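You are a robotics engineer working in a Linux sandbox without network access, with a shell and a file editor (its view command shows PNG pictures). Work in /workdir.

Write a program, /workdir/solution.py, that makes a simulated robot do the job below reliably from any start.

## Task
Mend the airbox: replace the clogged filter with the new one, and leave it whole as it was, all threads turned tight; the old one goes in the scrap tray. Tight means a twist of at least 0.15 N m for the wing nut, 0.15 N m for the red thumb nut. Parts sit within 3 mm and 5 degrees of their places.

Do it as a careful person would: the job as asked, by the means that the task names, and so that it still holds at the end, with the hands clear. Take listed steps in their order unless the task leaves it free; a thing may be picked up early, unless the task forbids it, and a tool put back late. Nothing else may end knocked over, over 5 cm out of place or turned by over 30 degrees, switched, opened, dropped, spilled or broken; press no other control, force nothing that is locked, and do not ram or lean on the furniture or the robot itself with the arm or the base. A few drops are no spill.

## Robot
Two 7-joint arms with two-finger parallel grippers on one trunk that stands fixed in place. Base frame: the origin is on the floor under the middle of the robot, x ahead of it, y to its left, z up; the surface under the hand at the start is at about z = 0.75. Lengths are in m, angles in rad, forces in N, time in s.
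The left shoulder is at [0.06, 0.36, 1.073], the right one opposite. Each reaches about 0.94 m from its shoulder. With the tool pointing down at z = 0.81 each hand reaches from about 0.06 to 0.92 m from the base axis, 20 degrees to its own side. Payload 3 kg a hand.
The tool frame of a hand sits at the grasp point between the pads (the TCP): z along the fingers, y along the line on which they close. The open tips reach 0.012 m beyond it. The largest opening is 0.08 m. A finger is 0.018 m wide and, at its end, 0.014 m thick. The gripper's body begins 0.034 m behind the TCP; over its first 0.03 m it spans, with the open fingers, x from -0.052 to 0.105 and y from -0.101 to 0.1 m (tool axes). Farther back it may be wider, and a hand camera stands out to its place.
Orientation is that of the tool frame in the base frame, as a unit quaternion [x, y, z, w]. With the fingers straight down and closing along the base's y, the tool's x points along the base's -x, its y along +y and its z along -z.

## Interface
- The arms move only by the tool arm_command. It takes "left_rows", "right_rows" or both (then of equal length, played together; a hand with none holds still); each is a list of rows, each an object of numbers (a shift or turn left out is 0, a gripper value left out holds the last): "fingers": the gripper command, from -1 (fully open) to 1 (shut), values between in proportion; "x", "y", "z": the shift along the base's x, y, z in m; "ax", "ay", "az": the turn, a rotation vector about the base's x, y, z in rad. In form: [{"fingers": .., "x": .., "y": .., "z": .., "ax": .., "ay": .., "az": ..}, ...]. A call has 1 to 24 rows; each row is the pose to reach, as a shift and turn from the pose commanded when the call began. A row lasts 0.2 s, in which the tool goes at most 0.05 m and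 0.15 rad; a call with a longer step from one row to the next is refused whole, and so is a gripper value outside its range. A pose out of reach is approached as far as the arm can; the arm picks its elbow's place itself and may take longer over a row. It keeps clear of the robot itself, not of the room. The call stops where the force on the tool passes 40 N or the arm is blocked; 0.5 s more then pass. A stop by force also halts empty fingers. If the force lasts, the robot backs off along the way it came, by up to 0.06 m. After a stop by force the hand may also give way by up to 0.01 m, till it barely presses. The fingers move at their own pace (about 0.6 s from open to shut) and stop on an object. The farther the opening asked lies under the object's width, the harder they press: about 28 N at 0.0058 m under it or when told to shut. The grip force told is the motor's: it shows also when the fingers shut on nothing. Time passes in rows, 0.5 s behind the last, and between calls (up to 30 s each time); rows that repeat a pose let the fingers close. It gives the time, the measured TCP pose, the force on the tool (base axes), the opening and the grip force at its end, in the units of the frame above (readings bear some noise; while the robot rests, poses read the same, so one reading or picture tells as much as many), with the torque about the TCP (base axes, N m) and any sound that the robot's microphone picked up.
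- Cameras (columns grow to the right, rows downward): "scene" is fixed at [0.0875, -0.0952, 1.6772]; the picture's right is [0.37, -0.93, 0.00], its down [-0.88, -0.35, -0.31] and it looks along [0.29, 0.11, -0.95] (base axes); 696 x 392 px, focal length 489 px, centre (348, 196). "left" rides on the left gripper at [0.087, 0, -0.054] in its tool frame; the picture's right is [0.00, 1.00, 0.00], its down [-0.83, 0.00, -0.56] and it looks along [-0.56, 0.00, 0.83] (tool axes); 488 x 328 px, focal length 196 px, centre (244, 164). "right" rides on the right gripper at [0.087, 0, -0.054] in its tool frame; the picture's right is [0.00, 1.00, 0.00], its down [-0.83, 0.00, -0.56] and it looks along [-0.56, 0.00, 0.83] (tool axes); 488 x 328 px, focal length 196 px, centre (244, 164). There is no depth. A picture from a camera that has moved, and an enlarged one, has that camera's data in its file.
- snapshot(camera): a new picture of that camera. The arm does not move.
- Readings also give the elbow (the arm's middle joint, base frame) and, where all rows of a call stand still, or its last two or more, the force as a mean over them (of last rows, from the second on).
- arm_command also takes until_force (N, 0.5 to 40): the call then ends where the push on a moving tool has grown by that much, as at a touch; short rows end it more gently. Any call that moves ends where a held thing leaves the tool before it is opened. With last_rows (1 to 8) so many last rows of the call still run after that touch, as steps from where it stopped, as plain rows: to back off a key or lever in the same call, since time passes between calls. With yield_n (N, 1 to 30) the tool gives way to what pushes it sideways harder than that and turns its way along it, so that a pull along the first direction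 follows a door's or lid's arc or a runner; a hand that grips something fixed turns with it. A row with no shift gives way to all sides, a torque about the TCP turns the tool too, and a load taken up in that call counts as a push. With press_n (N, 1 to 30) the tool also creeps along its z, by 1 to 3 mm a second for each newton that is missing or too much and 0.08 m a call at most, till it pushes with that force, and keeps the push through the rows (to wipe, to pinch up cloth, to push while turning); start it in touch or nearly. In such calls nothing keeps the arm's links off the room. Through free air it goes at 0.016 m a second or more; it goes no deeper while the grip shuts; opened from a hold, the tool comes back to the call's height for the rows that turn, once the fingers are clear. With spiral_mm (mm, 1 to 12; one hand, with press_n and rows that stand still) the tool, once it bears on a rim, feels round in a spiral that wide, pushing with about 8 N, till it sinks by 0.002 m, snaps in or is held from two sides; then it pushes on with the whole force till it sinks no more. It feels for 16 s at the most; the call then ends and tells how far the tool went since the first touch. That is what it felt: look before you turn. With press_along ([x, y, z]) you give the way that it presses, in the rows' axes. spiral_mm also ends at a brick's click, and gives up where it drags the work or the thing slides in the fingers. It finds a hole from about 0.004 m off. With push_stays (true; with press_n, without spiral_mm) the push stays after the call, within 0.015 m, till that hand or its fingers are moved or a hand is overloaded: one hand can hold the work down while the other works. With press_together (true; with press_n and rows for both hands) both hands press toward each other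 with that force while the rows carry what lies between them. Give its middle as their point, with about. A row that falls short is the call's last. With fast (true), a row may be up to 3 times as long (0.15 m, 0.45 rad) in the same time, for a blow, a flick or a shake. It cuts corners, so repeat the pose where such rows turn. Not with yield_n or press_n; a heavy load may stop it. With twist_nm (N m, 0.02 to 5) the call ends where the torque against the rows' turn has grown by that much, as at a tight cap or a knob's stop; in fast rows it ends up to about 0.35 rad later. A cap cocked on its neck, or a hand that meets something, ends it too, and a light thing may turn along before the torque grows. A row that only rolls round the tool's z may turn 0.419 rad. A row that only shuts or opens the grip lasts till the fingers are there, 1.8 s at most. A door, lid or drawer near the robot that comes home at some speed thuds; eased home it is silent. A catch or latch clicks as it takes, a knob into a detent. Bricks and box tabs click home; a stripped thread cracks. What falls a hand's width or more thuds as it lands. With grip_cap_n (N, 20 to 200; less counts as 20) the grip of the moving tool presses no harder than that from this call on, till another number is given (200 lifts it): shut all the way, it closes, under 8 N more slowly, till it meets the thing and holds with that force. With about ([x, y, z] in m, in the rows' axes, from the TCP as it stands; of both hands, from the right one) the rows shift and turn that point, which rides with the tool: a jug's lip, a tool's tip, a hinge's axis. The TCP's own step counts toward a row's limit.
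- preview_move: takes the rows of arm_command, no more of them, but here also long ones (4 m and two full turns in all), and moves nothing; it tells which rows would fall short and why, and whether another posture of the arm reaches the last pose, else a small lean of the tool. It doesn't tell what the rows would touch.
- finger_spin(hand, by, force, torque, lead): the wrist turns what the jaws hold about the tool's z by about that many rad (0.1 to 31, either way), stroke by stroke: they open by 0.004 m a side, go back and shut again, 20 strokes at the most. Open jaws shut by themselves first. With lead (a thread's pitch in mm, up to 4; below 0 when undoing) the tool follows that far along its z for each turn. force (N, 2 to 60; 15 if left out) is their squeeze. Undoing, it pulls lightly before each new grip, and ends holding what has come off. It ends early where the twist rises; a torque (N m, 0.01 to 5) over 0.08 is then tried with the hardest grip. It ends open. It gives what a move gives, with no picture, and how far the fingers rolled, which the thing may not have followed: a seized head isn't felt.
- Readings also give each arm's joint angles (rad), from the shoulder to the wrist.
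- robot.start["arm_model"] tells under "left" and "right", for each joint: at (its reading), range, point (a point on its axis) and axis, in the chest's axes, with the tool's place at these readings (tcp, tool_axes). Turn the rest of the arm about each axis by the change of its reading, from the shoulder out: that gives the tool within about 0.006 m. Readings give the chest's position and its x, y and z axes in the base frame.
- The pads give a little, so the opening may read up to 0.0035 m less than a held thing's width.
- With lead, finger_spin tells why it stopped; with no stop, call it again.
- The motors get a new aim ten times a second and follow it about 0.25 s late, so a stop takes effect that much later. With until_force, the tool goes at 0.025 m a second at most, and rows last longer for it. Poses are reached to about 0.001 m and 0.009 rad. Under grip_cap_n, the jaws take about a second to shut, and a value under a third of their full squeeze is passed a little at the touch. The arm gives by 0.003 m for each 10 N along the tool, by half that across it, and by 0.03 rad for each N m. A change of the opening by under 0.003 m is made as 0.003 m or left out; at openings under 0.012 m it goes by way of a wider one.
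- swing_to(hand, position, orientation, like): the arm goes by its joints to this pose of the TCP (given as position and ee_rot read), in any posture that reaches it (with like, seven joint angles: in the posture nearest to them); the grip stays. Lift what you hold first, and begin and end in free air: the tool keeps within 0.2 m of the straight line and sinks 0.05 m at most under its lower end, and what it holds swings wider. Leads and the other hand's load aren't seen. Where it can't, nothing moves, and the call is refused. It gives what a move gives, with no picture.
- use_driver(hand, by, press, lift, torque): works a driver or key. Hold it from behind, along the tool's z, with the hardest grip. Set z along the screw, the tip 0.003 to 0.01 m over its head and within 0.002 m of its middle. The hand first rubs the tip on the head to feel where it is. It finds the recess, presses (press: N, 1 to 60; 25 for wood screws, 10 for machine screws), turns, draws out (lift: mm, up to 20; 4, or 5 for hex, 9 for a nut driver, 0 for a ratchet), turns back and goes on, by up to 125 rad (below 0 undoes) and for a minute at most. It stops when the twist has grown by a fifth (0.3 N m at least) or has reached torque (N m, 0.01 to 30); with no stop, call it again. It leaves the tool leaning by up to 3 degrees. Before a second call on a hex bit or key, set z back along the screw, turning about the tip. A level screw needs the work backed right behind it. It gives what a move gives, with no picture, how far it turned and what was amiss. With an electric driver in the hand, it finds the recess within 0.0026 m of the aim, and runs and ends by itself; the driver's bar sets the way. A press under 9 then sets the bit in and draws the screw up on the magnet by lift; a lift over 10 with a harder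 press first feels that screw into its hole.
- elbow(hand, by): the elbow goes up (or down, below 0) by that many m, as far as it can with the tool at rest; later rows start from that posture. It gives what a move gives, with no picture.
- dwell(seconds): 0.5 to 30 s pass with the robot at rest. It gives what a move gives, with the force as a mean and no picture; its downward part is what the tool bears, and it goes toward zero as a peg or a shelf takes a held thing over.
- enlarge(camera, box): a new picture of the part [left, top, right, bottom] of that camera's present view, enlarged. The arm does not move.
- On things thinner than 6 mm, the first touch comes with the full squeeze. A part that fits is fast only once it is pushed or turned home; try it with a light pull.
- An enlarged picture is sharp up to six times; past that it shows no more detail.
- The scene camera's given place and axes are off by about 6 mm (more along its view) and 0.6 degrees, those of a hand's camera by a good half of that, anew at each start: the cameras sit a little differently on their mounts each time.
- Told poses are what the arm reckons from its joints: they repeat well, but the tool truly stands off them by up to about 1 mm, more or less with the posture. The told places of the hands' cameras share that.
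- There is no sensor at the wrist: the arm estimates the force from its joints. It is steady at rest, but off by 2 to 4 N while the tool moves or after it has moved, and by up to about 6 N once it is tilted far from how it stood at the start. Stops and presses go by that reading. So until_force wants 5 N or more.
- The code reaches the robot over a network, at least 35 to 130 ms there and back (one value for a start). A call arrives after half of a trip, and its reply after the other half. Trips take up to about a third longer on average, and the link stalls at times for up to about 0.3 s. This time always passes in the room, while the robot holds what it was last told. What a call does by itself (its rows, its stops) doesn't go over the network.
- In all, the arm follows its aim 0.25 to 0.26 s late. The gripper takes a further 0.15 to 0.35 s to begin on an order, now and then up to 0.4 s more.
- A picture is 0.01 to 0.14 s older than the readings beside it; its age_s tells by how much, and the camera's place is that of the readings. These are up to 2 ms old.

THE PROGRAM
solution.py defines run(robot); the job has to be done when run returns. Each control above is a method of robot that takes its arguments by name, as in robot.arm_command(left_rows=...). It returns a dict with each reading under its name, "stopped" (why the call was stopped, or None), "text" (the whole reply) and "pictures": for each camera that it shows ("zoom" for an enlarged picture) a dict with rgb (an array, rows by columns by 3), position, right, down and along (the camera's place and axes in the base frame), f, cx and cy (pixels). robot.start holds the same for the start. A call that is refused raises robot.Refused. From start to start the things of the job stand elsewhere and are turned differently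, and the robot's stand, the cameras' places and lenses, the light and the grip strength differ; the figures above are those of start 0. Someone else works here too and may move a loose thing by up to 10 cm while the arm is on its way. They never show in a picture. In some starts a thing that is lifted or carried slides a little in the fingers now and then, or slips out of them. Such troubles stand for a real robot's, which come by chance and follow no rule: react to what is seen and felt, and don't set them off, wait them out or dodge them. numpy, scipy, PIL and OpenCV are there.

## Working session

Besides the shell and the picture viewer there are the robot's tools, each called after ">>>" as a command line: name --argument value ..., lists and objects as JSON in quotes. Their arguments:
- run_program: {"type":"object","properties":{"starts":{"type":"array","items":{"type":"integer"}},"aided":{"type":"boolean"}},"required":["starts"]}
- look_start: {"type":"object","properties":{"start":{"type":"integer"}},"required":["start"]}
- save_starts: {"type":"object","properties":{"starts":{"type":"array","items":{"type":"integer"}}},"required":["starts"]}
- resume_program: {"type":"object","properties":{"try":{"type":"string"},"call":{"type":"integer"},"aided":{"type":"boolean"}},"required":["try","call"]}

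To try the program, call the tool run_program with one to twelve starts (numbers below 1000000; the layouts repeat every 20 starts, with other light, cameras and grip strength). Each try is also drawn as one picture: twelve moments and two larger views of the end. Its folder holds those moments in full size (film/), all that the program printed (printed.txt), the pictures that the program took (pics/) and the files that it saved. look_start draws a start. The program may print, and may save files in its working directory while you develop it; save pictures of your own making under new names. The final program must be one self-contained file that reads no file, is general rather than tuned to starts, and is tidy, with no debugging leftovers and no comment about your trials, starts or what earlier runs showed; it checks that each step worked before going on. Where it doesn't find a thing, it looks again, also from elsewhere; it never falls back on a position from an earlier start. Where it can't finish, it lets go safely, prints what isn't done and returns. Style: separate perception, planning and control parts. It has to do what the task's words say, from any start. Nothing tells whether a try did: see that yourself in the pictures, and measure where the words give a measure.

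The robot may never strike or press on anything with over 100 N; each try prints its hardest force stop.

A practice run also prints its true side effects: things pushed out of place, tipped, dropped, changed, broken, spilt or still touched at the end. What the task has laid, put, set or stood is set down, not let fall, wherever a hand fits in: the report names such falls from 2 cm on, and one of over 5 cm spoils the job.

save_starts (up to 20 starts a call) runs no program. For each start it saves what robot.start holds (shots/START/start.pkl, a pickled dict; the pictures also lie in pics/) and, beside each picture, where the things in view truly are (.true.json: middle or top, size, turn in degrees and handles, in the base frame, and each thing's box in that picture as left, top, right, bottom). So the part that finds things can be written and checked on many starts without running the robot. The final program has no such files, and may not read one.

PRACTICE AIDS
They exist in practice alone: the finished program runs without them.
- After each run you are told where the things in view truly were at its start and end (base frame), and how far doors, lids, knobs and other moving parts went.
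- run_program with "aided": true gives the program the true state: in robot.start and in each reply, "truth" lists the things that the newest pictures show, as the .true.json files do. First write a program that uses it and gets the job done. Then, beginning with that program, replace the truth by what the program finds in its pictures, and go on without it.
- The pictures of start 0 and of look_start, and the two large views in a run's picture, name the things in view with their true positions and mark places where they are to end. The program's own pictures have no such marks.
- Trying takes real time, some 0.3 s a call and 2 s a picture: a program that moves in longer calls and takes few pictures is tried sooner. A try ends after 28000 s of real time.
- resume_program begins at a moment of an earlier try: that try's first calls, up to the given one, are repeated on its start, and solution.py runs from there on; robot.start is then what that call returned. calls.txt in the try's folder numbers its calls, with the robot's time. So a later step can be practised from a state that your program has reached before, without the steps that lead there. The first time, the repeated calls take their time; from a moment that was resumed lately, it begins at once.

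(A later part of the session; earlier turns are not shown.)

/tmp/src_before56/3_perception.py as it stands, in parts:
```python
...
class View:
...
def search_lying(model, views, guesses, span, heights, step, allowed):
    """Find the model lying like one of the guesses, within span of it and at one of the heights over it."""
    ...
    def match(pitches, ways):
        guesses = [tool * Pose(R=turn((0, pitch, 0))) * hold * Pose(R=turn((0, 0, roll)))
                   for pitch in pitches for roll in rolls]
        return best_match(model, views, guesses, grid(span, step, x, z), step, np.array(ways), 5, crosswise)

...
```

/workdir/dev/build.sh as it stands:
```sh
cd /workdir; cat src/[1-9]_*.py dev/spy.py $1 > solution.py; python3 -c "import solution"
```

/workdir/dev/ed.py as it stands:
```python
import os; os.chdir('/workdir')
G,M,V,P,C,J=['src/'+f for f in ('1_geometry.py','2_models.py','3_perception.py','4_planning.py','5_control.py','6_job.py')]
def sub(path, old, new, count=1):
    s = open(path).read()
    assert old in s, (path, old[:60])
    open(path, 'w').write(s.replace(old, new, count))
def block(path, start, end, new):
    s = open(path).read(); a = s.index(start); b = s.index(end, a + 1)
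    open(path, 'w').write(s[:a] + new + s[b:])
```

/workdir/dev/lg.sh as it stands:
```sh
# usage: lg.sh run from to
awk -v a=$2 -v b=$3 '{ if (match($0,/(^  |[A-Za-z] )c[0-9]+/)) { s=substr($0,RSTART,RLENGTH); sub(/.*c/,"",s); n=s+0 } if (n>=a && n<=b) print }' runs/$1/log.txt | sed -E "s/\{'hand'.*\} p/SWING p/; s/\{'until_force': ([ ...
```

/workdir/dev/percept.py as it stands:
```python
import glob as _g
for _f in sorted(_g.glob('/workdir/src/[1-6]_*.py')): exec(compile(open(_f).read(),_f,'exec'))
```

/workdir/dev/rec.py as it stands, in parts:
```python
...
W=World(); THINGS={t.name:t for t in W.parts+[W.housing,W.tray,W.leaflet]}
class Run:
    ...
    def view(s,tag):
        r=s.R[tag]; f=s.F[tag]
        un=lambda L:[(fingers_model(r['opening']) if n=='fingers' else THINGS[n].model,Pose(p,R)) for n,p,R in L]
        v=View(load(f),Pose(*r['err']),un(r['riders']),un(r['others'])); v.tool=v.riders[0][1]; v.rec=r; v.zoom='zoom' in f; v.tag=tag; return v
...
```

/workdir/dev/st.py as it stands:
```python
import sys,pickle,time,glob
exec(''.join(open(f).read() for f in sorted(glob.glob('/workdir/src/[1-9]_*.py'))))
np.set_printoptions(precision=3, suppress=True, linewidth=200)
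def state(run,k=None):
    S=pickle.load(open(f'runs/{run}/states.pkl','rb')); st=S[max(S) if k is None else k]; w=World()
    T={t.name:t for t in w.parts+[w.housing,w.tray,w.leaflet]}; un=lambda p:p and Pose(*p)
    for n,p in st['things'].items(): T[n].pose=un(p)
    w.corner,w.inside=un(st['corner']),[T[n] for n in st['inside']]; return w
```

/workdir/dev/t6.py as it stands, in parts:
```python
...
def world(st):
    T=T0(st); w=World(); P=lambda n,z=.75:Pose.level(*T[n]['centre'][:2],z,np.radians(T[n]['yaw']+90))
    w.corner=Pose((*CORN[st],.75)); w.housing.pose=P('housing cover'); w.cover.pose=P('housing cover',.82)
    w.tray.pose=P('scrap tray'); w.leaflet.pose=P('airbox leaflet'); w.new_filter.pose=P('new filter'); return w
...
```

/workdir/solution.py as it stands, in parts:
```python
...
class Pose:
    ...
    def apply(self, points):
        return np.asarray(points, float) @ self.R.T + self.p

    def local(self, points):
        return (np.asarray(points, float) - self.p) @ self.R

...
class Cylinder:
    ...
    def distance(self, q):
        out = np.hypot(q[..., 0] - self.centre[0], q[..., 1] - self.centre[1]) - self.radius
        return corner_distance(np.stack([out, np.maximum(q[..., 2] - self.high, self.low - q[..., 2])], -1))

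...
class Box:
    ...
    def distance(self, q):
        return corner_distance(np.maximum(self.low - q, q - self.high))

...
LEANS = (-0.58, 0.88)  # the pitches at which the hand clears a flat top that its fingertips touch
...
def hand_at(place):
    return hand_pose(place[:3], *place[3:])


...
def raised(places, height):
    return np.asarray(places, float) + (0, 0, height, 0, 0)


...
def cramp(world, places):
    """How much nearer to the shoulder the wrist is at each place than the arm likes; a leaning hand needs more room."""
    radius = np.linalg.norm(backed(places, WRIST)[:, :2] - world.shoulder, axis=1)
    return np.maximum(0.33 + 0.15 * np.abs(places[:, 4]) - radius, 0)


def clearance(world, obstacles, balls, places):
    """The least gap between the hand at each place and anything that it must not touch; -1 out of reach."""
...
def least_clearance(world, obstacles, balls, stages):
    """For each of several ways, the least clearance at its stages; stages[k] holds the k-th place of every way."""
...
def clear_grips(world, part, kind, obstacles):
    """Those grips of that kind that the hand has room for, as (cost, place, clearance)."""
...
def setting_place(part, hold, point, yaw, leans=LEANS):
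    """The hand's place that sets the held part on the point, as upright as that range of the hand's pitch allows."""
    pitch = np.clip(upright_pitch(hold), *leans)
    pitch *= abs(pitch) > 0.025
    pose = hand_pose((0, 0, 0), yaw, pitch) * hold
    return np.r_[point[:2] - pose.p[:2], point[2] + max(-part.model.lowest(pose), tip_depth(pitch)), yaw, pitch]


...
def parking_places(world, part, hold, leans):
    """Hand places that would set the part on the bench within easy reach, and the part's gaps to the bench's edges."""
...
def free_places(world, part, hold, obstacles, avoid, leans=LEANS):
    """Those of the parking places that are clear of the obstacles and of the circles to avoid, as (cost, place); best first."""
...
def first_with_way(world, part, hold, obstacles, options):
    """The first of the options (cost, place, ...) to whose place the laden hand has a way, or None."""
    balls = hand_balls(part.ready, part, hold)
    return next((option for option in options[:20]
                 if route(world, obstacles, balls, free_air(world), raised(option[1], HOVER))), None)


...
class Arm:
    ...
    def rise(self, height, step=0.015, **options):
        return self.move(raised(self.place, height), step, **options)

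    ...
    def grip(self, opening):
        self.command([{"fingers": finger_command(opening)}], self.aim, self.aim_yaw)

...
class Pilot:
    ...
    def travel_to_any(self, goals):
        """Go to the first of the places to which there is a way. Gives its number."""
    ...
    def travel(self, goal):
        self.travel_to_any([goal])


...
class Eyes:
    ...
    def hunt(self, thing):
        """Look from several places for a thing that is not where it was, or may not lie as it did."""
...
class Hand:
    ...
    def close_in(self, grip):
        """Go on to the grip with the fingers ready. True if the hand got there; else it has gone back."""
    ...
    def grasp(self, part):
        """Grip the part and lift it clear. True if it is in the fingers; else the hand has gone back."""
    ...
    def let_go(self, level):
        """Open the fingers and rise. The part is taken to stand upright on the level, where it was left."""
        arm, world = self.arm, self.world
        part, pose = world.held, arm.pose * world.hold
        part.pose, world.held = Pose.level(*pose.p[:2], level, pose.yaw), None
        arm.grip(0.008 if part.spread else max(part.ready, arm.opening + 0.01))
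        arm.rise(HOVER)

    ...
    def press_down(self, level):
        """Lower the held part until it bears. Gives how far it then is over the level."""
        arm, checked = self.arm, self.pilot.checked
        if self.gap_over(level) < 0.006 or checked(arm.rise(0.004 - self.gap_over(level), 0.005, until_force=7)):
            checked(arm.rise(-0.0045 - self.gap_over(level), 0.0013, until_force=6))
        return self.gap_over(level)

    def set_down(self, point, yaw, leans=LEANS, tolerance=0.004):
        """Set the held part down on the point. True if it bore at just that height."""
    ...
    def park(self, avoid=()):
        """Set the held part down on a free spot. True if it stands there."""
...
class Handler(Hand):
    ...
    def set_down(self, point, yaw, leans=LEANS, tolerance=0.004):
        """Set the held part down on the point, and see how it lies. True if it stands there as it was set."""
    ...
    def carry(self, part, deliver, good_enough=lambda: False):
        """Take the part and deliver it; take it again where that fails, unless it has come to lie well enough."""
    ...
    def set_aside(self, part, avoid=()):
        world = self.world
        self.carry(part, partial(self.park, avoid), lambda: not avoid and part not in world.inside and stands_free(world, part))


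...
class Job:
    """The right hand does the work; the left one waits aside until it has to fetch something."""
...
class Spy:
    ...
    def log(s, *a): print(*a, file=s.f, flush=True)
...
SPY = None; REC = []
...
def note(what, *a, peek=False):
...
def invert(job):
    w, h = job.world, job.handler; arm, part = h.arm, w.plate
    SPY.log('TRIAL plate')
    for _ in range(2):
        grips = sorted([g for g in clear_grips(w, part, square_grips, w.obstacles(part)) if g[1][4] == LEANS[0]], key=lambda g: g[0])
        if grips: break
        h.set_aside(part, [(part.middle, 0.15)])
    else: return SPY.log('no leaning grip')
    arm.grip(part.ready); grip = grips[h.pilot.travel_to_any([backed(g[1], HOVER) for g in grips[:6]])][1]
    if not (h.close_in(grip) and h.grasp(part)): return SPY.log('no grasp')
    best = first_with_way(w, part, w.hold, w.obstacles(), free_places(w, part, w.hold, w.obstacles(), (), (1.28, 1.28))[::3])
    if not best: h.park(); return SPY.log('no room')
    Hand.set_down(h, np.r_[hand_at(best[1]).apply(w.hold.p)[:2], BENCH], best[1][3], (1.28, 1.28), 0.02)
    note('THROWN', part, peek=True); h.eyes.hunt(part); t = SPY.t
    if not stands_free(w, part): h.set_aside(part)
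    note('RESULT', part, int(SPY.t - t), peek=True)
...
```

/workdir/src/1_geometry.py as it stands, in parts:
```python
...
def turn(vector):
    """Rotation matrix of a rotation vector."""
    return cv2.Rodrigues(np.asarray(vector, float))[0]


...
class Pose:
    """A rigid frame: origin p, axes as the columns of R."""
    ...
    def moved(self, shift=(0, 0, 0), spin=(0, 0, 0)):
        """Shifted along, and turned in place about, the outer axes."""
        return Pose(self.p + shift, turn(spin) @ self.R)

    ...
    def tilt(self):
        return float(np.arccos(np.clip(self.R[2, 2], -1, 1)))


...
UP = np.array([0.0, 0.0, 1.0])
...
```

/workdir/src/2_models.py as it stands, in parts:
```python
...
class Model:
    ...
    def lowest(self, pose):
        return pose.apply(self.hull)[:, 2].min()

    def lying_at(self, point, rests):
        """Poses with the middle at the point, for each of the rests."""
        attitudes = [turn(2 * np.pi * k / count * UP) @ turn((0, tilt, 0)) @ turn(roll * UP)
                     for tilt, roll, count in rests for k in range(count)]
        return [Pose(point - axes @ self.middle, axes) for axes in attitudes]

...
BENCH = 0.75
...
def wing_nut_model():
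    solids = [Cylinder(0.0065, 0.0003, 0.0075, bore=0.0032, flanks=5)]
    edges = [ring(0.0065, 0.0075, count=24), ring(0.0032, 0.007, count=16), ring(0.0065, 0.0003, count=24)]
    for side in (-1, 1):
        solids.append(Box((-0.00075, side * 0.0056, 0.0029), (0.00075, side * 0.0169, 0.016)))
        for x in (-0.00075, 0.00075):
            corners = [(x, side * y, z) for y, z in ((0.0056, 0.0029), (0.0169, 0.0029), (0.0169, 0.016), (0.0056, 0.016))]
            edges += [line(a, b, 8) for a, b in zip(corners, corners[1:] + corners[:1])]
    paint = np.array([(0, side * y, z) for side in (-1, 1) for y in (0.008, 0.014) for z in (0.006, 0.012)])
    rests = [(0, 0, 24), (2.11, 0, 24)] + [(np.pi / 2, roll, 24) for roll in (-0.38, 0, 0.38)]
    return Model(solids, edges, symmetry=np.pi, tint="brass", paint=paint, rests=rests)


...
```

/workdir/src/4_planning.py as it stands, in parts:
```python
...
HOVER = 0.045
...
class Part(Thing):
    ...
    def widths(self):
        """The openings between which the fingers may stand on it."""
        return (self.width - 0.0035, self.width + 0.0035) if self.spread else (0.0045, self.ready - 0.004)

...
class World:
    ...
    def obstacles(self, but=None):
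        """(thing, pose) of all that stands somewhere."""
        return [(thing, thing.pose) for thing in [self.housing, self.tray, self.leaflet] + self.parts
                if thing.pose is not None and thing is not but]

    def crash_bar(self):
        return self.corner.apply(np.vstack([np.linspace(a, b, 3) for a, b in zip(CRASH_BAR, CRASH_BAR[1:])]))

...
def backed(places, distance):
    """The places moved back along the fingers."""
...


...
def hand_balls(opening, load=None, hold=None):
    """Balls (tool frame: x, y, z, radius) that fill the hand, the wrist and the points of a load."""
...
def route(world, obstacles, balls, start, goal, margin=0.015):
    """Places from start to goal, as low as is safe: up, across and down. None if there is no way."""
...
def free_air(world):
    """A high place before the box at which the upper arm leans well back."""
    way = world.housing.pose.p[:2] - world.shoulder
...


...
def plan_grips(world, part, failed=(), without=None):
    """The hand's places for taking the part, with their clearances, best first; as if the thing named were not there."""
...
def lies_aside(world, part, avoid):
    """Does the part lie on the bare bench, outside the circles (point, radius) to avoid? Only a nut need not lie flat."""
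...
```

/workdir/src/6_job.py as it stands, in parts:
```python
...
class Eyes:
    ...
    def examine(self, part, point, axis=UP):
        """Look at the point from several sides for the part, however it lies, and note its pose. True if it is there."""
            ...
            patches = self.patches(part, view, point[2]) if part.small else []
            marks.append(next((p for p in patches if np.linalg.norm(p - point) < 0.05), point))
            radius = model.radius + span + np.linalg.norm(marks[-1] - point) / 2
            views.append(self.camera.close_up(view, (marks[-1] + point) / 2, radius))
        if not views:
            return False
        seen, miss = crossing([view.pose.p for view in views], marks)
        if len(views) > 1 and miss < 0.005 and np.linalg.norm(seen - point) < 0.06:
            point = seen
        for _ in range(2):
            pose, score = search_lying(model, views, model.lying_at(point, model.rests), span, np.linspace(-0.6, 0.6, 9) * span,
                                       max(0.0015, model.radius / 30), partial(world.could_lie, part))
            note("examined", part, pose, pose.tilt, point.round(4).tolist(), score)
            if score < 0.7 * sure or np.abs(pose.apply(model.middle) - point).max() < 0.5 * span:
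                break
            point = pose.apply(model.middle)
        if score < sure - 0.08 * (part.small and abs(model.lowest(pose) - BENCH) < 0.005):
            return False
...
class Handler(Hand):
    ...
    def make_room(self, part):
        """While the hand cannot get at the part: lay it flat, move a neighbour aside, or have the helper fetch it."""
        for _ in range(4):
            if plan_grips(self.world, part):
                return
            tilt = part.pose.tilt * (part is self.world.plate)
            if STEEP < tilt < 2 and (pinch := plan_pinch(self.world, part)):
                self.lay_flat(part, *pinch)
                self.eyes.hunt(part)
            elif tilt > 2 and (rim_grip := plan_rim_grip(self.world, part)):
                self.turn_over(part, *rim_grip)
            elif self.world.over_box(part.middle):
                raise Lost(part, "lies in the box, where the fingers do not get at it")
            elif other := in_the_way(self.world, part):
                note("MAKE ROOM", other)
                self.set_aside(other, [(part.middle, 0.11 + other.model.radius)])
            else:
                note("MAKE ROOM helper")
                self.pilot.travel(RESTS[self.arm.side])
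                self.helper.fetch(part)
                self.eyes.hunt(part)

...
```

```bash
cd /workdir && cat /tmp/r1.txt | tail -3; cat > /tmp/t3.py <<'EOF'
import sys; sys.path.insert(0,'/workdir/dev')
from st import *
import re
def lay(n,p,tilt,roll,head):
    R=turn(head*UP)@turn((0,tilt,0))@turn(roll*UP); q=Pose(np.r_[p[:2],0]-(R@n.model.middle)*(1,1,0),R); return q.moved((0,0,BENCH-n.model.lowest(q)))
w=state('055_start121',5); n=w.wing_nut; print(w.corner.p,[(t.name,p.p.round(2)) for t,p in w.obstacles()]); print(w.crash_bar()[::3])
for head in np.arange(0,6.28,1.0):
    n.pose=lay(n,np.array([0.33,-0.587]),2.11,0,head)
    g=plan_grips(w,n); ways=[route(w,w.obstacles(),hand_balls(n.ready),free_air(w),backed(x[0],HOVER)) is not None for x in g[:40]]
    print(head,len(g),''.join('x' if a else '.' for a in ways),g[0] if g else None)
w=state('055_start125',7); n=w.thumb_nuts[0]; print(w.corner.p,[(t.name,p.p.round(2)) for t,p in w.obstacles()])
n.pose=lay(n,np.array([0.591,-0.13]),np.pi,0,0); print(len(plan_grips(w,n)))
for o in w.parts:
    if o is not n and o not in w.inside: print(o.name,[ (a,round(b,4)) for a,b in plan_grips(w,n,without=o)[:1]])
EOF
python3 /tmp/t3.py; grep -v "^  c" runs/055_start125/log.txt | grep -A14 "c856" | cut -c1-200
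```

```text
thumb [('1', 5), ('2', 10)]
wing [('1', 4), ('2', 14), ('3', 3), ('4', 1), ('nogrip', 3)]
351 s
[0.23  0.298 0.75 ] [('housing', array([ 0.38, -0.06,  0.75])), ('scrap tray', array([0.41, 0.19, 0.75])), ('leaflet', array([0.66, 0.06, 0.75])), ('right thumb nut', array([0.52, 0.15, 0.75])), ('left thumb nut', array([0.31, 0.18, 0.75])), ('wing nut', array([0.52, 0.07, 0.75])), ('cover', array([ 0.57, -0.26,  0.75])), ('end plate', array([ 0.38, -0.06,  0.81])), ('clogged filter', array([ 0.38, -0.06,  0.75])), ('new filter', array([ 0.39, -0.29,  0.75]))]
[[ 0.68  -0.412  0.945]
 [ 0.61  -0.447  0.946]
 [ 0.565 -0.512  0.97 ]
 [ 0.49  -0.562  1.01 ]
 [ 0.425 -0.612  1.07 ]
 [ 0.397 -0.602  1.16 ]
 [ 0.405 -0.588  1.23 ]
 [ 0.447 -0.579  1.28 ]
 [ 0.52  -0.572  1.305]]
0.0 4 .... (array([ 0.331, -0.587,  0.765,  0.   , -0.2  ]), np.float64(0.0153957879400628))
1.0 16 x.x.x...xx...... (array([ 0.331, -0.586,  0.766,  1.   ,  0.88 ]), np.float64(0.029449673941080223))
2.0 6 ...... (array([ 0.331, -0.588,  0.765, -1.142, -0.2  ]), np.float64(0.029415074321881826))
3.0 4 ..xx (array([ 0.331, -0.587,  0.765, -0.142, -0.2  ]), np.float64(0.01023035915219217))
4.0 12 ............ (array([ 0.331, -0.586,  0.766,  0.858,  0.6  ]), np.float64(0.009865638778484426))
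5.0 7 ....... (array([ 0.33 , -0.588,  0.765,  1.858,  0.2  ]), np.float64(0.020290416392611865))
6.0 4 .... (array([ 0.331, -0.587,  0.765, -0.283, -0.2  ]), np.float64(0.007169817136542189))
[0.378 0.346 0.75 ] [('housing', array([ 0.47, -0.03,  0.75])), ('scrap tray', array([0.5 , 0.16, 0.75])), ('leaflet', array([0.7 , 0.1 , 0.75])), ('right thumb nut', array([ 0.59, -0.36,  0.75])), ('left thumb nut', array([0.46, 0.27, 0.75])), ('wing nut', array([ 0.49, -0.26,  0.75])), ('cover', array([ 0.46, -0.4 ,  0.75])), ('end plate', array([ 0.47, -0.03,  0.81])), ('clogged filter', array([ 0.47, -0.03,  0.75])), ('new filter', array([ 0.57, -0.24,  0.75]))]
0
left thumb nut []
wing nut []
cover []
new filter [(array([ 0.591, -0.13 ,  0.766, -1.571,  0.88 ]), np.float64(0.0021))]
examined c856 right thumb nut at[0.5909, -0.1296, 0.7669] yaw-2.3 err[-0.26  0.23 -1.05] tyaw16.0 tilt180 3.1169 [0.5902, -0.1298, 0.756] 0.7842
MAKE ROOM c856 new filter
sight c861 new filter at[0.5698, -0.237, 0.75] yaw-0.0 err[-0.21  0.02  0.  ] tyaw-44.0 tilt0 0.9098
grip c862 new filter [0.57, -0.237, 0.809, -0.262, 0.0]
hold c871 new filter at[0.6096, -0.284, 0.795] yaw-0.3 err[-0.4  -0.1   0.03] tyaw-29.0 tilt1 0.8526 p[-0.81 -0.21 59.17] r[0.   0.06 0.  ]
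down c874 new filter 0.0000 [0.608, -0.284, 0.809, -0.006, -0.0] 0.0022
sight c878 new filter at[0.609, -0.2846, 0.75] yaw-0.3 err[-0.04  0.38  0.  ] tyaw-29.0 tilt0 0.9054
MAKE ROOM c878 new filter
sight c881 new filter at[0.609, -0.2846, 0.75] yaw-0.3 err[-0.02  0.41  0.  ] tyaw-29.0 tilt0 0.9009
grip c881 new filter [0.609, -0.285, 0.809, -0.006, 0.0]
hold c889 new filter at[0.6087, -0.2847, 0.7958] yaw0.2 err[-0.29  0.23 -0.25] tyaw-28.0 tilt0 0.8598 p[-0.19 -0.03 59.75] r[-0.    0.11 -0.  ]
down c892 new filter -0.0002 [0.608, -0.285, 0.81, 0.004, -0.0] 0.0020
sight c896 new filter at[0.6087, -0.2842, 0.75] yaw0.2 err[-0.31  0.83  0.  ] tyaw-28.0 tilt0 0.9009
MAKE ROOM c896 new filter
sight c900 new filter at[0.6085, -0.2841, 0.75] yaw0.2 err[-0.47  0.87  0.  ] tyaw-28.0 tilt0 0.8962
grip c900 new filter [0.609, -0.284, 0.809, 0.004, 0.0]
```

```bash
cd /workdir && grep -v "^  c" runs/055_start122/log.txt | grep -E "examined|grip|HUNT" | sed -n 8,22p | cut -c1-190; echo;  grep -v "^  c" runs/055_start127/log.txt | grep -E "examined|grip|HUNT|SLIP" | sed -n 6,24p | cut -c1-190; cat dev/show.py
```

```text
grip c237 wing nut [0.584, 0.162, 0.766, 0.002, 0.0]
HUNT c249 wing nut
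examined c271 wing nut at[0.6014, 0.062, 0.7593] yaw173.3 err[-0.35 -0.    0.11] tyaw-7.0 tilt121 2.1207 [0.5953, 0.0558, 0.7588] 0.6075
grip c281 wing nut [0.596, 0.063, 0.766, -0.117, -0.4]
examined c307 wing nut at[0.5325, 0.1463, 0.759] yaw179.4 err[-1.5   0.47  0.02] tyaw-1.0 tilt121 2.0853 [0.5268, 0.1462, 0.752] 0.7740
grip c312 wing nut [0.527, 0.146, 0.766, -0.01, -0.4]
examined c338 wing nut at[0.5333, 0.1465, 0.7589] yaw-179.7 err[-0.68  0.54 -0.13] tyaw0.0 tilt121 2.0922 [0.5276, 0.1466, 0.7521] 0.7678
grip c344 wing nut [0.528, 0.147, 0.766, 0.006, -0.4]
examined c370 wing nut at[0.5386, 0.1483, 0.7558] yaw-179.2 err[-0.37  0.3   0.14] tyaw0.0 tilt90 1.5311 [0.5312, 0.1481, 0.7545] 0.8055
grip c376 wing nut [0.526, 0.148, 0.765, 0.014, -0.4]
HUNT c382 wing nut
examined c406 wing nut at[0.5305, 0.1389, 0.7603] yaw88.1 err[-6.25 -1.1  -6.68] tyaw1.0 tilt90 1.5726 [0.5378, 0.1485, 0.7708] 0.3171
examined c414 wing nut at[0.529, 0.1416, 0.7764] yaw76.8 err[-6.81  1.32  7.84] tyaw1.0 tilt90 1.7603 [0.5363, 0.1509, 0.775] 0.3034
grip c456 wing nut [0.526, 0.148, 0.765, 0.014, -0.4]
HUNT c462 wing nut

grip c178 wing nut [0.431, -0.011, 0.842, 1.923, 0.0]
grip c221 wing nut [0.43, -0.011, 0.848, 1.455, 0.0]
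grip c238 wing nut [0.57, 0.188, 0.766, 0.002, 0.0]
HUNT c259 wing nut
examined c280 wing nut at[0.3881, -0.4004, 0.7562] yaw164.4 err[-0.56  0.72  0.34] tyaw-16.0 tilt90 1.5526 [0.3803, -0.3985, 0.7556] 0.8210
grip c283 wing nut [0.373, -0.396, 0.763, -0.273, 0.0]
HUNT c288 wing nut
examined c304 wing nut at[0.385, -0.3915, 0.7593] yaw166.0 err[-0.65  0.22  0.17] tyaw-14.0 tilt121 2.1137 [0.3794, -0.39, 0.7527] 0.8149
grip c306 wing nut [0.378, -0.39, 0.763, -0.873, 0.0]
HUNT c311 wing nut
examined c326 wing nut at[0.3691, -0.3781, 0.7498] yaw42.4 err[ 0.57 -0.76 -0.25] tyaw40.0 tilt180 0.0718 [0.3673, -0.3765, 0.7609] 0.6353
grip c332 wing nut [0.366, -0.379, 0.766, 0.696, 0.0]
grip c353 wing nut [0.57, 0.188, 0.766, -0.005, 0.0]
HUNT c371 wing nut
examined c395 wing nut at[0.5184, -0.3338, 0.7565] yaw177.9 err[-0.56  0.51  0.55] tyaw-2.0 tilt90 1.5697 [0.5115, -0.3337, 0.7557] 0.7918
grip c400 wing nut [0.503, -0.333, 0.765, -0.037, -0.2]
SLIPPED c417 wing nut [0.36 0.05 0.86] T([0.367, 0.032, 0.759], 168.0, 121) H([0.444, -0.006], -68.0)
HUNT c419 wing nut
examined c448 wing nut at[0.342, 0.0186, 0.8221] yaw27.4 err[-18.    -9.64  62.36] tyaw258.0 tilt121 1.6651 [0.3509, 0.037, 0.8298] 0.3510
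import sys; sys.path.insert(0,'/workdir/dev')
from rec import *
# usage: show.py run:tag[:thing] ...   draws the group of views ending at tag, with the logged pose
ims=[]
for a in sys.argv[1:]:
    run,tag,*rest=a.split(':'); r=Run(run); tag=int(tag); items=[]
    for l in r.log:
        m=re.match(rf'(sight|rise|hold) c{tag} (.*?) at(\[.*?\]) yaw([-\d.]+)',l)
        if m: items=[(THINGS[m[2]].model,Pose.level(*eval(m[3]),np.radians(float(m[4]))))]
    vs=r.group(tag)
    if rest: vs=[vs[int(k)] for k in rest[0].split(',')]
    ims+=[draw(v,items,1) for v in vs]
save(ims,3)
```

```bash
cd /workdir && python3 dev/show.py 055_start122:406 055_start127:326 055_start127:448 2>&1 | tail -3; sh dev/lg.sh 055_start122 376 382 170; sh dev/lg.sh 055_start127 283 288 170;  sh dev/lg.sh 055_start127 306 311 170; sh dev/lg.sh 055_start127 400 417 150
```

```text
  c376 t683 n2  p[0.5086,0.1482,0.8072] y0.01 F[1.9,-0.5,2.6] w0.0456 g0.0 q0.7,-0.1  
grip c376 wing nut [0.526,0.148,0.765,0.014,-0.4]
  c377 t684 n1  p[0.5087,0.1478,0.8069] y0.01 F[1.6,-0.2,1.9] w0.0456 g0.1 q0.7,-0.1  
  c378 t686 n5 uf8 p[0.5175,0.1485,0.7853] y0.01 F[-0.6,0.9,2.0] w0.0456 g0.1 q0.8,-0.1  
  c379 t687 n6 uf8 p[0.5262,0.1481,0.7657] y0.01 F[-0.2,-0.2,0.1] w0.0456 g0.1 q0.8,-0.1  
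  c380 t689 n1  p[0.5263,0.148,0.7653] y0.01 F[-0.4,0.8,1.6] w0.0019 g42.1 q0.8,-0.1  
  c381 t690 n1  p[0.5263,0.148,0.7654] y0.01 F[-0.4,0.8,1.7] w0.0452 g0.1 q0.8,-0.1  
  c382 t691 n3  p[0.5083,0.1475,0.8065] y0.01 F[1.4,-0.4,1.3] w0.0452 g0.1 q0.7,-0.1  
HUNT c382 wing nut
  c283 t510 n2  p[0.3728,-0.3971,0.8088] y-0.27 F[0.2,2.1,0.9] w0.046 g0.1 q0.0,-0.1  
grip c283 wing nut [0.373,-0.396,0.763,-0.273,0.0]
  c284 t511 n5 uf8 p[0.3729,-0.3962,0.7848] y-0.27 F[1.3,0.8,1.5] w0.046 g0.1 q0.2,-0.0  
  c285 t513 n6 uf8 p[0.3737,-0.3968,0.7637] y-0.27 F[0.3,2.5,1.2] w0.046 g0.1 q0.3,0.0  
  c286 t514 n1  p[0.3744,-0.3969,0.7694] y-0.28 F[-0.3,5.1,5.8] w0.011 g36.1 q0.2,-0.0 STOP1 force on tool passed its limit at 40 N (readings are 
  c287 t516 n1  p[0.3743,-0.3969,0.7693] y-0.28 F[-0.2,3.1,1.3] w0.046 g0.1 q0.2,-0.0  
  c288 t517 n4  p[0.3737,-0.3982,0.8112] y-0.27 F[-1.0,1.6,-0.5] w0.046 g0.0 q0.0,-0.1  
HUNT c288 wing nut
  c306 t547 n2  p[0.379,-0.3896,0.8077] y-0.88 F[0.9,1.7,2.5] w0.046 g0.0 q0.1,0.1  
grip c306 wing nut [0.378,-0.39,0.763,-0.873,0.0]
  c307 t548 n5 uf8 p[0.3787,-0.3898,0.7856] y-0.88 F[1.2,2.6,1.9] w0.046 g0.0 q0.2,0.0  
  c308 t550 n6 uf8 p[0.3785,-0.3902,0.7638] y-0.88 F[0.3,1.6,3.1] w0.046 g0.0 q0.3,0.0  
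  c309 t552 n1  p[0.3785,-0.3902,0.7638] y-0.88 F[0.1,1.7,2.9] w0.002 g36.2 q0.3,0.0  
  c310 t554 n1  p[0.3785,-0.3903,0.7638] y-0.88 F[0.2,1.6,2.8] w0.0462 g0.0 q0.3,0.0  
  c311 t555 n4  p[0.3784,-0.39,0.8078] y-0.88 F[-0.6,2.4,0.7] w0.0462 g0.1 q0.1,0.1  
HUNT c311 wing nut
  c400 t676 n2  p[0.4936,-0.3332,0.8094] y-0.04 F[-1.0,2.8,1.7] w0.046 g0.0 q0.3,-0.1  
grip c400 wing nut [0.503,-0.333,0.765,-0.037,-0.2]
  c401 t677 n1  p[0.4935,-0.3332,0.8094] y-0.04 F[-1.4,2.8,1.8] w0.046 g0.1 q0.3,-0.1  
  c402 t678 n5 uf8 p[0.4979,-0.3333,0.7868] y-0.04 F[-0.7,3.5,2.1] w0.046 g0.0 q0.3,-0.1  
  c403 t680 n6 uf8 p[0.503,-0.3325,0.7643] y-0.04 F[0.3,2.8,2.5] w0.046 g0.1 q0.4,-0.1  
  c404 t682 n1  p[0.5033,-0.3329,0.765] y-0.04 F[1.2,2.9,0.1] w0.0326 g36.1 q0.4,-0.1  
  c405 t683 n3  p[0.4982,-0.3333,0.7891] y-0.04 F[1.7,2.1,-0.5] w0.0326 g35.5 q0.3,-0.1  
  c406 t685 n3  p[0.4976,-0.3332,0.8627] y-0.04 F[0.2,3.3,-0.1] w0.0326 g35.8 q0.1,-0.0  
  c407 t686 n3  p[0.4807,-0.2855,0.8632] y0.20 F[-0.7,1.1,0.3] w0.0326 g36.1 q0.1,0.1  
  c408 t687 n3  p[0.464,-0.2378,0.8629] y0.44 F[0.7,2.8,1.8] w0.0326 g36.1 q0.1,0.1  
  c409 t688 n3  p[0.4469,-0.1894,0.863] y0.68 F[2.0,2.1,1.1] w0.0326 g35.9 q0.1,0.2  
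  c410 t689 n3  p[0.4288,-0.1411,0.8629] y0.91 F[-1.0,1.4,1.2] w0.0326 g35.5 q0.2,0.3  
  c411 t691 n3  p[0.4124,-0.0934,0.8629] y1.15 F[0.3,1.3,-0.3] w0.0326 g36.0 q0.2,0.3  
  c412 t692 n3  p[0.3948,-0.0455,0.8626] y1.38 F[2.2,0.7,1.2] w0.0326 g36.1 q0.3,0.4  
  c413 t693 n3  p[0.3779,0.002,0.8629] y1.62 F[0.6,2.3,-1.5] w0.0326 g35.9 q0.5,0.4  
  c414 t694 n0 SWING p[0.3779,0.0022,0.8632] y1.62 F[0.4,2.8,-0.7] w0.0326 g35.9 q0.5,0.4  
  c415 t695 n3  p[0.3607,0.0503,0.8626] y1.86 F[-1.2,1.5,0.9] w0.0 g27.6 q0.6,0.4 STOP3 held thing left tool; commanded pose is now measured 
  c416 t697 n0 {'seconds': 1.5} p[0.3606,0.0502,0.8626] y1.86 F[-1.2,2.2,0.6] w0.0 g28.1 q0.6,0.4  
SLIPPED c417 wing nut [0.36 0.05 0.86] T([0.367,0.032,0.759],168.0,121) H([0.444,-0.006],-68.0)
```

View /tmp/a.png

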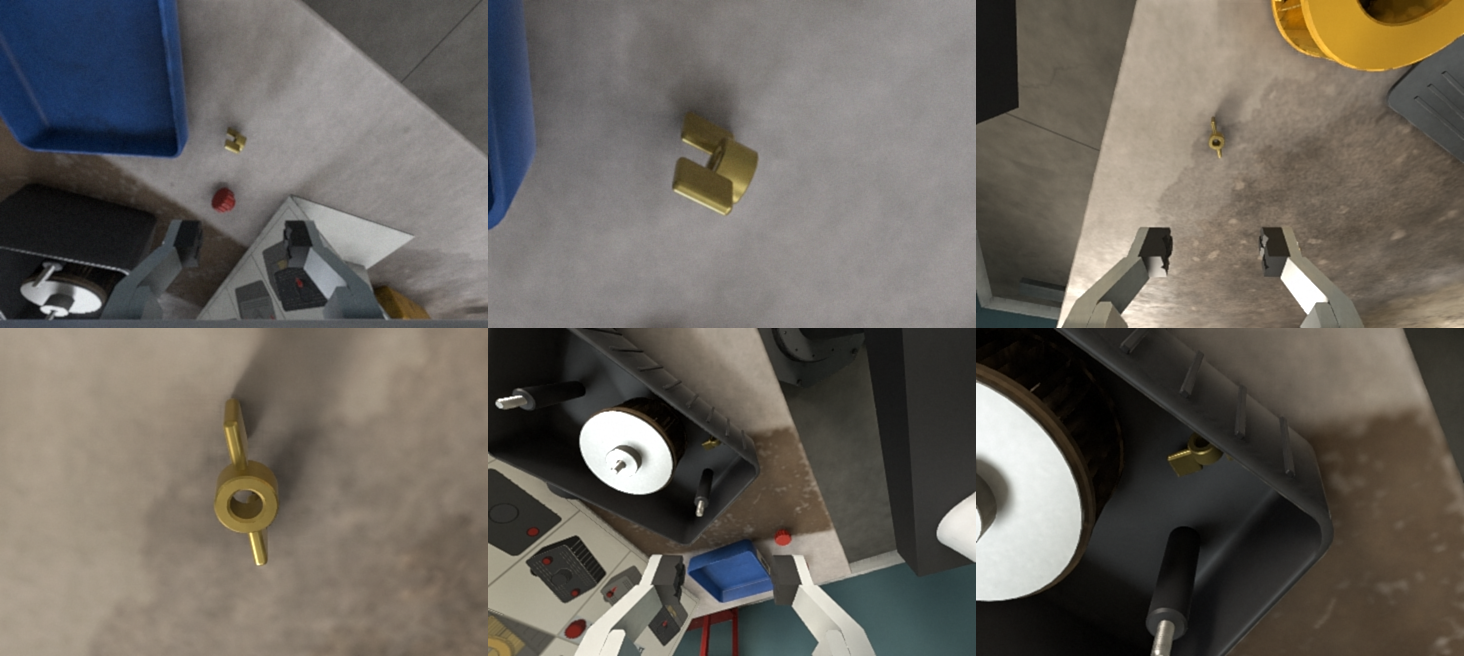

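```bash
cd /workdir && python3 - <<'EOF'
import sys; sys.path.insert(0,'dev')
from ed import *
sub(M,'''    rests = [(0, 0, 24), (2.11, 0, 24)] + [(np.pi / 2, roll, 24) for roll in (-0.38, 0, 0.38)]''','''    rests = [(0, 0, 24), (2.11, 0, 24), (np.pi, 0, 24)] + [(np.pi / 2, roll, 24) for roll in (-0.38, 0, 0.38, np.pi / 2)]''')
sub(P,'else (0.0045, self.ready - 0.004)','else (0.001, self.ready - 0.004)')
sub(J,'''        for _ in range(4):
            if plan_grips(self.world, part):''','''        for room in (0.11, 0.15, 0.19, 0.22):
            if plan_grips(self.world, part):''')
sub(J,'[(part.middle, 0.11 + other.model.radius)]','[(part.middle, room + other.model.radius)]')
EOF
cat dev/bundle.py | head -20; cat > dev/exam.py <<'EOF'
# replay examine() of the wing nut on recorded views: python3 dev/exam.py RUN...
import sys; sys.path.insert(0,'/workdir/dev')
from rec import *
import percept
for run in sys.argv[1:]:
  for d in sorted(glob.glob('runs/'+run+'*')):
    try: r=Run(d)
    except Exception as e: print(d,e); continue
    last=None
    for l in r.log:
        m=re.match(r'examined c(\d+) wing nut .* tilt(\d+) (\S+) (\[.*\]) (\S+)',l)
        if not m or m[1]==last: continue
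        last=m[1]; tag=int(m[1]); Z=[t for t in sorted(r.R) if t<=tag and 'zoom' in r.F[t]][-2:]; views=[r.view(t) for t in Z]
        model=W.wing_nut.model; point=np.array(eval(m[4])); span=0.012+0.3*model.radius
        pose,score=search_lying(model,views,model.lying_at(point,model.rests),span,np.linspace(-.6,.6,9)*span,0.0015,lambda p:True)
        print(d[5:],tag,'true',m[2],'was %.0f %s'%(np.degrees(float(m[3])),m[5]),'now %.0f %.2f'%(np.degrees(pose.tilt),score),'!!'*bool(abs(np.degrees(pose.tilt)-int(m[2]))>12),flush=True)
EOF
(timeout 550 python3 dev/exam.py 055_start12[2-4] 055_start127 > /tmp/e1.txt 2>&1 &); timeout 550 python3 dev/exam.py 055_start12[589] 055_start130; sleep 20; cat /tmp/e1.txt
```

```text
import sys,glob; sys.path.insert(0,'/workdir/dev')
from io_ import *; from percept import *; from viz import *
MOUNT=Pose((0.0866,0,-0.0536),np.array([[0,1,0],[-0.8259,0,-0.5638],[-0.5638,0,0.8259]]).T)
def mk(p,err=None,w=0.08):
    v=View(load(p),err); v.tool=v.told*MOUNT.inverse(); v.blockers=[(fingers_model(w),v.tool)]; v.riders=list(v.blockers); return v
def bundle(views,scene,P,free,rounds=((0.002,0.0015,0.001),(0.0007,0.0005,0.0004,0.0003),(0.0003,0.0002,0.0002))):
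    """scene(P,i,view)->[(model,pose)]; P has ex,ey,ez,rx,ry,rz,fs"""
    f0=[v.f for v in views]
    def setcam(P):
        e=Pose((P['ex'],P['ey'],P['ez']),turn((P['rx'],P['ry'],P['rz'])))
        for v,f in zip(views,f0): v.pose=v.told*e; v.f=f*(1+P.get('fs',0))
    def alle(m,p,v): return joined([m.edges]+[f for s in m.solids for f in s.flanks(p.local(v.pose.p))])
    for rs in rounds:
        setcam(P); masks=[]
        for i,v in enumerate(views):
            items=scene(P,i,v); mm=[]
            for m,p in items:
                pts,_=alle(m,p,v); w=p.apply(pts); k=v.shows(w)&~m.hides(p,w,v.pose.p,-0.0003)
                for o,q in items+v.blockers:
                    if o is not m: k&=~o.hides(q,w,v.pose.p,0.0004 if (o,q) in v.blockers else -0.0002)
055_start125 307 true 121 was 122 0.6062 now 122 0.61 
055_start125 364 true 121 was 122 0.8224 now 120 0.82 
055_start125 396 true 121 was 123 0.8190 now 123 0.82 
055_start125 429 true 121 was 123 0.8150 now 123 0.82 
055_start125 465 true 121 was 122 0.8202 now 122 0.82 
055_start125 501 true 121 was 122 0.8177 now 122 0.82 
055_start125 536 true 121 was 122 0.8134 now 122 0.81 
055_start125 572 true 121 was 123 0.8192 now 123 0.82 
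055_start125 606 true 121 was 123 0.8168 now 123 0.81 
055_start125 643 true 121 was 123 0.8228 now 123 0.82 
055_start125 678 true 121 was 123 0.8201 now 123 0.82 
055_start125 733 true 0 was 2 0.7563 now 2 0.76 
055_start125 774 true 0 was 3 0.6816 now 4 0.69 
055_start125 811 true 0 was 2 0.7237 now 2 0.72 
055_start125 980 true 0 was 2 0.7082 now 1 0.68 
055_start125 1111 true 0 was 0 0.6787 now 0 0.68 
055_start128 300 true 90 was 91 0.7018 now 91 0.70 
055_start128 326 true 90 was 88 0.7510 now 88 0.75 
055_start128 373 true 0 was 1 0.8341 now 1 0.83 
055_start128 421 true 0 was 4 0.6275 now 175 0.65 !!
055_start128 478 true 121 was 118 0.8083 now 118 0.81 
055_start128 534 true 90 was 92 0.7436 now 92 0.74 
055_start128 581 true 0 was 1 0.8243 now 1 0.82 
055_start128 639 true 0 was 9 0.5720 now 177 0.65 !!
055_start128 863 true 121 was 122 0.8139 now 122 0.81 
055_start128 901 true 121 was 120 0.8006 now 121 0.80 
055_start128 947 true 0 was 1 0.8478 now 1 0.85 
055_start128 1000 true 0 was 5 0.6393 now 5 0.64 
055_start122 271 true 121 was 122 0.6075 now 122 0.61 
055_start122 307 true 121 was 119 0.7740 now 119 0.77 
055_start122 338 true 121 was 120 0.7678 now 120 0.77 
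055_start122 370 true 90 was 88 0.8055 now 88 0.81 
055_start122 406 true 90 was 90 0.3171 now 91 0.71 
055_start122 414 true 90 was 101 0.3034 now 91 0.66 
055_start122 485 true 90 was 89 0.3256 now 91 0.72 
055_start122 494 true 90 was 89 0.3239 now 91 0.71 
055_start122 523 true 90 was 88 0.2911 now 90 0.69 
055_start122 822 true 90 was 88 0.3033 now 91 0.69 
055_start122 830 true 90 was 84 0.3061 now 91 0.71 
055_start122 859 true 90 was 91 0.3200 now 90 0.70 
055_start122 969 true 90 was 96 0.3456 now 91 0.74 
055_start122 976 true 90 was 91 0.2958 now 92 0.68 
055_start124 295 true 121 was 120 0.5909 now 119 0.58 
055_start124 341 true 0 was 1 0.7802 now 1 0.78 
055_start124 417 true 0 was 1 0.8534 now 1 0.85 
055_start124 584 true 121 was 122 0.8161 now 122 0.82 
055_start124 629 true 121 was 117 0.7890 now 114 0.78 
055_start124 686 true 0 was 1 0.8134 now 1 0.81 
055_start124 749 true 0 was 1 0.8498 now 1 0.85 
055_start124 782 true 0 was 0 0.7913 now 0 0.79 
055_start124 819 true 0 was 0 0.8111 now 0 0.81 
055_start124 856 true 0 was 0 0.8040 now 0 0.80 
055_start124 893 true 0 was 1 0.7977 now 1 0.80 
055_start124 929 true 0 was 1 0.7957 now 1 0.80 
055_start124 966 true 0 was 0 0.7941 now 0 0.79 
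055_start124 999 true 0 was 0 0.8052 now 0 0.81 
```

```bash
cd /workdir && tail -8 /tmp/e1.txt; sed -n '/^def search_lying/,/^def search_in_hand/p' src/3_perception.py; grep -E "examined c(421|639)" runs/055_start128/log.txt | cut -c1-200
```

```text
055_start124 749 true 0 was 1 0.8498 now 1 0.85 
055_start124 782 true 0 was 0 0.7913 now 0 0.79 
055_start124 819 true 0 was 0 0.8111 now 0 0.81 
055_start124 856 true 0 was 0 0.8040 now 0 0.80 
055_start124 893 true 0 was 1 0.7977 now 1 0.80 
055_start124 929 true 0 was 1 0.7957 now 1 0.80 
055_start124 966 true 0 was 0 0.7941 now 0 0.79 
055_start124 999 true 0 was 0 0.8052 now 0 0.81 
def search_lying(model, views, guesses, span, heights, step, allowed):
    """Find the model lying like one of the guesses, within span of it and at one of the heights over it."""
    def edge_on(pose):
        """A flat thing that no view faces is not told from any straight edge."""
        eyes = pose.local([view.pose.p for view in views])
        return model.height < model.radius / 2 and (np.abs(eyes[:, 2]) < 0.3 * np.linalg.norm(eyes, axis=1)).all()

    guesses, shifts = tiled(views, guesses, span, step)
    shifts = np.vstack([shifts + height * UP for height in heights])
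    return best_match(model, views, guesses, shifts, step, ALL_WAYS, 12, lambda pose: float(edge_on(pose) or not allowed(pose)))


def search_in_hand(model, views, tool, hold, rolls, span=0.006):
examined c421 wing nut at[0.5912, 0.1571, 0.7435] yaw-28.1 err[ 2.35 -1.51 -6.48] tyaw-30.0 tilt0 0.0760 [0.5936, 0.1511, 0.7377] 0.6275
examined c421 wing nut at[0.5895, 0.1588, 0.7496] yaw-29.4 err[ 0.63  0.63 -0.39] tyaw-30.0 tilt0 0.0264 [0.5913, 0.1565, 0.7515] 0.8293
examined c639 wing nut at[0.5928, 0.155, 0.7417] yaw-33.4 err[ 3.02 -0.78 -8.41] tyaw-30.0 tilt0 0.1542 [0.5938, 0.1501, 0.7382] 0.5720
examined c639 wing nut at[0.59, 0.1574, 0.7501] yaw-29.7 err[0.15 0.29 0.12] tyaw-30.0 tilt0 0.0252 [0.593, 0.1562, 0.7496] 0.8309
```

```bash
cd /workdir && python3 - <<'EOF'
import sys; sys.path.insert(0,'dev')
from ed import *
sub(J,'''            point = seen
''','''            point = np.r_[seen[:2], max(seen[2], BENCH + 0.006)]
''')
sub('dev/exam.py',"point=np.array(eval(m[4]));","point=np.array(eval(m[4])); point[2]=max(point[2],.756);")
EOF
(timeout 550 python3 dev/exam.py 055_start127 055_start129 > /tmp/e1.txt 2>&1 &); timeout 550 python3 dev/exam.py 055_start128 055_start130; sleep 5; cat /tmp/e1.txt
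```

```text
055_start128 300 true 90 was 91 0.7018 now 91 0.70 
055_start128 326 true 90 was 88 0.7510 now 88 0.75 
055_start128 373 true 0 was 1 0.8341 now 1 0.83 
055_start128 421 true 0 was 4 0.6275 now 2 0.83 
055_start128 478 true 121 was 118 0.8083 now 121 0.82 
055_start128 534 true 90 was 92 0.7436 now 92 0.74 
055_start128 581 true 0 was 1 0.8243 now 1 0.82 
055_start128 639 true 0 was 9 0.5720 now 1 0.83 
055_start128 863 true 121 was 122 0.8139 now 122 0.81 
055_start128 901 true 121 was 120 0.8006 now 121 0.80 
055_start128 947 true 0 was 1 0.8478 now 1 0.85 
055_start128 1000 true 0 was 5 0.6393 now 2 0.83 
055_start128 1113 true 0 was 3 0.7105 now 3 0.71 
055_start130 291 true 90 was 91 0.7797 now 91 0.78 
055_start130 316 true 90 was 91 0.7370 now 91 0.74 
055_start130 368 true 0 was 1 0.7868 now 1 0.79 
055_start130 425 true 0 was 0 0.6394 now 2 0.64 
055_start130 480 true 0 was 2 0.6668 now 2 0.67 
055_start130 512 true 0 was 1 0.7809 now 1 0.78 
055_start130 543 true 0 was 1 0.7836 now 1 0.78 
055_start130 568 true 0 was 1 0.7695 now 1 0.78 
055_start130 748 true 0 was 1 0.7480 now 1 0.75 
055_start130 798 true 0 was 1 0.7280 now 1 0.73 
055_start130 835 true 0 was 0 0.7139 now 3 0.72 
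055_start130 869 true 0 was 1 0.7266 now 1 0.73 
055_start130 903 true 0 was 1 0.7183 now 0 0.73 
055_start130 936 true 0 was 1 0.7114 now 1 0.71 
055_start127 280 true 90 was 89 0.8210 now 89 0.82 
055_start127 304 true 121 was 121 0.8149 now 121 0.82 
055_start127 326 true 180 was 4 0.6353 now 178 0.78 
055_start127 395 true 90 was 90 0.7918 now 91 0.79 
055_start127 448 true 121 was 95 0.3510 now 98 0.35 !!
055_start127 459 true 121 was 123 0.1909 now 86 0.20 !!
055_start127 468 true 121 was 79 0.0971 now 80 0.10 !!
055_start129 286 true 90 was 90 0.8098 now 90 0.81 
055_start129 322 true 90 was 91 0.8353 now 91 0.84 
055_start129 366 true 0 was 2 0.7176 now 2 0.72 
055_start129 405 true 0 was 1 0.7817 now 1 0.78 
055_start129 438 true 0 was 1 0.7693 now 1 0.77 
055_start129 467 true 0 was 1 0.7942 now 1 0.79 
```

```bash
cd /workdir && cat > dev/x_right.py <<'EOF'


# ---- dev only: throw the nuts down after they come off, and lay the plate on its boss; the job has to cope
def throw_down(job, part, k):
    w, h = job.world, job.handler; arm = h.arm; rng = np.random.default_rng(int(abs(w.corner.p[0]) * 1e6) + k)
    SPY.log('TRIAL', k, part.name)
    def throw():
        for pitch in rng.permutation([0.88, 0.88, -0.58, 0.6]).tolist() + [0.0]:
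            hold = w.hold; places = parking_places(w, part, hold, (0, 0))[0] + (0, 0, 0.045, 0, pitch); rng.shuffle(places)
            loc = w.corner.local(places[:, :3]); places = places[(loc[:, 0] > 0.11) & (loc[:, 1] < -0.11) & (loc[:, 1] > -0.62)]
            spots = places[:, :3] * (1, 1, 0) + (0, 0, BENCH + .002)
            places = places[np.min([t.distance(spots, p) for t, p in w.obstacles()], axis=0) > 0.04]
            places = places[(clearance(w, w.obstacles(), hand_balls(part.ready), raised(places, -0.02)) > 0.01) & (cramp(w, places) < 0.02)]
            if best := first_with_way(w, part, hold, w.obstacles(), [(0, raised(p, -0.045)) for p in places]): break
        h.pilot.travel(raised(best[1], 0.045)); arm.rise(rng.uniform(-0.02, 0.0)); h.let_go(BENCH); note('THROWN', part, peek=True); h.eyes.hunt(part); return True
    h.carry(part, throw)
    if not lies_aside(w, part, ()): h.set_aside(part)
def invert(job):
    w, h = job.world, job.handler; arm, part = h.arm, w.plate
    SPY.log('TRIAL plate')
    def prepare():
        o = free_places(w, part, w.hold, w.obstacles(), ()); P = np.array([p for _, p in o]) + (0, 0, 0.005, 0, LEANS[0])
        g = least_clearance(w, w.obstacles(), hand_balls(part.ready), [P, backed(P, HOVER)]); o = [(c + 2 * cr, p) for (c, p), x, cr in zip(o, g, cramp(w, P)) if x > 0.008]
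        best = first_with_way(w, part, w.hold, w.obstacles(), sorted(o, key=lambda x: x[0])[::3])
        return h.set_down(np.r_[hand_at(best[1]).apply(w.hold.p)[:2], BENCH], best[1][3]) or True if best else h.park() or True
    h.carry(part, prepare)
    grips = sorted([g for g in clear_grips(w, part, square_grips, w.obstacles(part)) if g[1][4] == LEANS[0]], key=lambda g: g[0])
    if not grips: return SPY.log('no leaning grip')
    arm.grip(part.ready); grip = grips[h.pilot.travel_to_any([backed(g[1], HOVER) for g in grips[:6]])][1]
    if not (h.close_in(grip) and h.grasp(part)): return SPY.log('no grasp')
    best = first_with_way(w, part, w.hold, w.obstacles(), [(c, p) for c, p in inverting_places(w, part)][::3])
    if not best: h.park(); return SPY.log('no room')
    h.pilot.travel(raised(best[1], 0.03)); h.press_down(BENCH); h.let_go(BENCH)
    note('THROWN', part, peek=True); h.eyes.hunt(part)
def inverting_places(w, part):
    P = parking_places(w, part, w.hold, (0, 0))[0]; P[:, 2:] = setting_place(part, w.hold, np.array([0, 0, BENCH]), 0.0, (1.28, 1.28))[2:] + P[:, 2:] * (0, 1, 0)
    loc = w.corner.local(P[:, :3]); P = P[(loc[:, 0] > 0.1) & (loc[:, 1] < -0.1)]
    P = P[np.min([t.distance(P[:, :3] * (1, 1, 0) + (0, 0, BENCH + .002), p) for t, p in w.obstacles()], axis=0) > 0.06]
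    g = least_clearance(w, w.obstacles(), hand_balls(part.ready), [P, raised(P, 0.05)])
    return sorted([(2 * c - min(x, 0.02), p) for p, x, c in zip(P, g, cramp(w, P)) if x > 0.003], key=lambda x: x[0])
def guarded(f, job, *a):
    try: f(job, *a)
    except (Failure, Slipped) as e:
        SPY.log('FAILED', repr(e), traceback.format_exc()[-600:])
        if job.world.held: raise
_steps = Job.steps
def _harness(s):
    S, w = _steps(s), s.world; T = lambda f, *a: [('trial', partial(guarded, f, s, *a))]
    mark = lambda name: [('trial', partial(SPY.log, 'TRIAL fit ' + name))]
    return (S[:2] + T(throw_down, w.thumb_nuts[0], 0) + S[2:5] + T(throw_down, w.wing_nut, 1) + S[5:8] + T(invert) + S[8:9] + mark('wing') + S[9:11]
            + T(throw_down, w.thumb_nuts[1], 2) + mark('right') + S[11:12] + mark('left') + S[12:])
Job.steps = _harness
EOF
sh dev/build.sh dev/x_right.py && python3 -m py_compile solution.py && cp -r src /tmp/src_056
```

```text
(no output)
```

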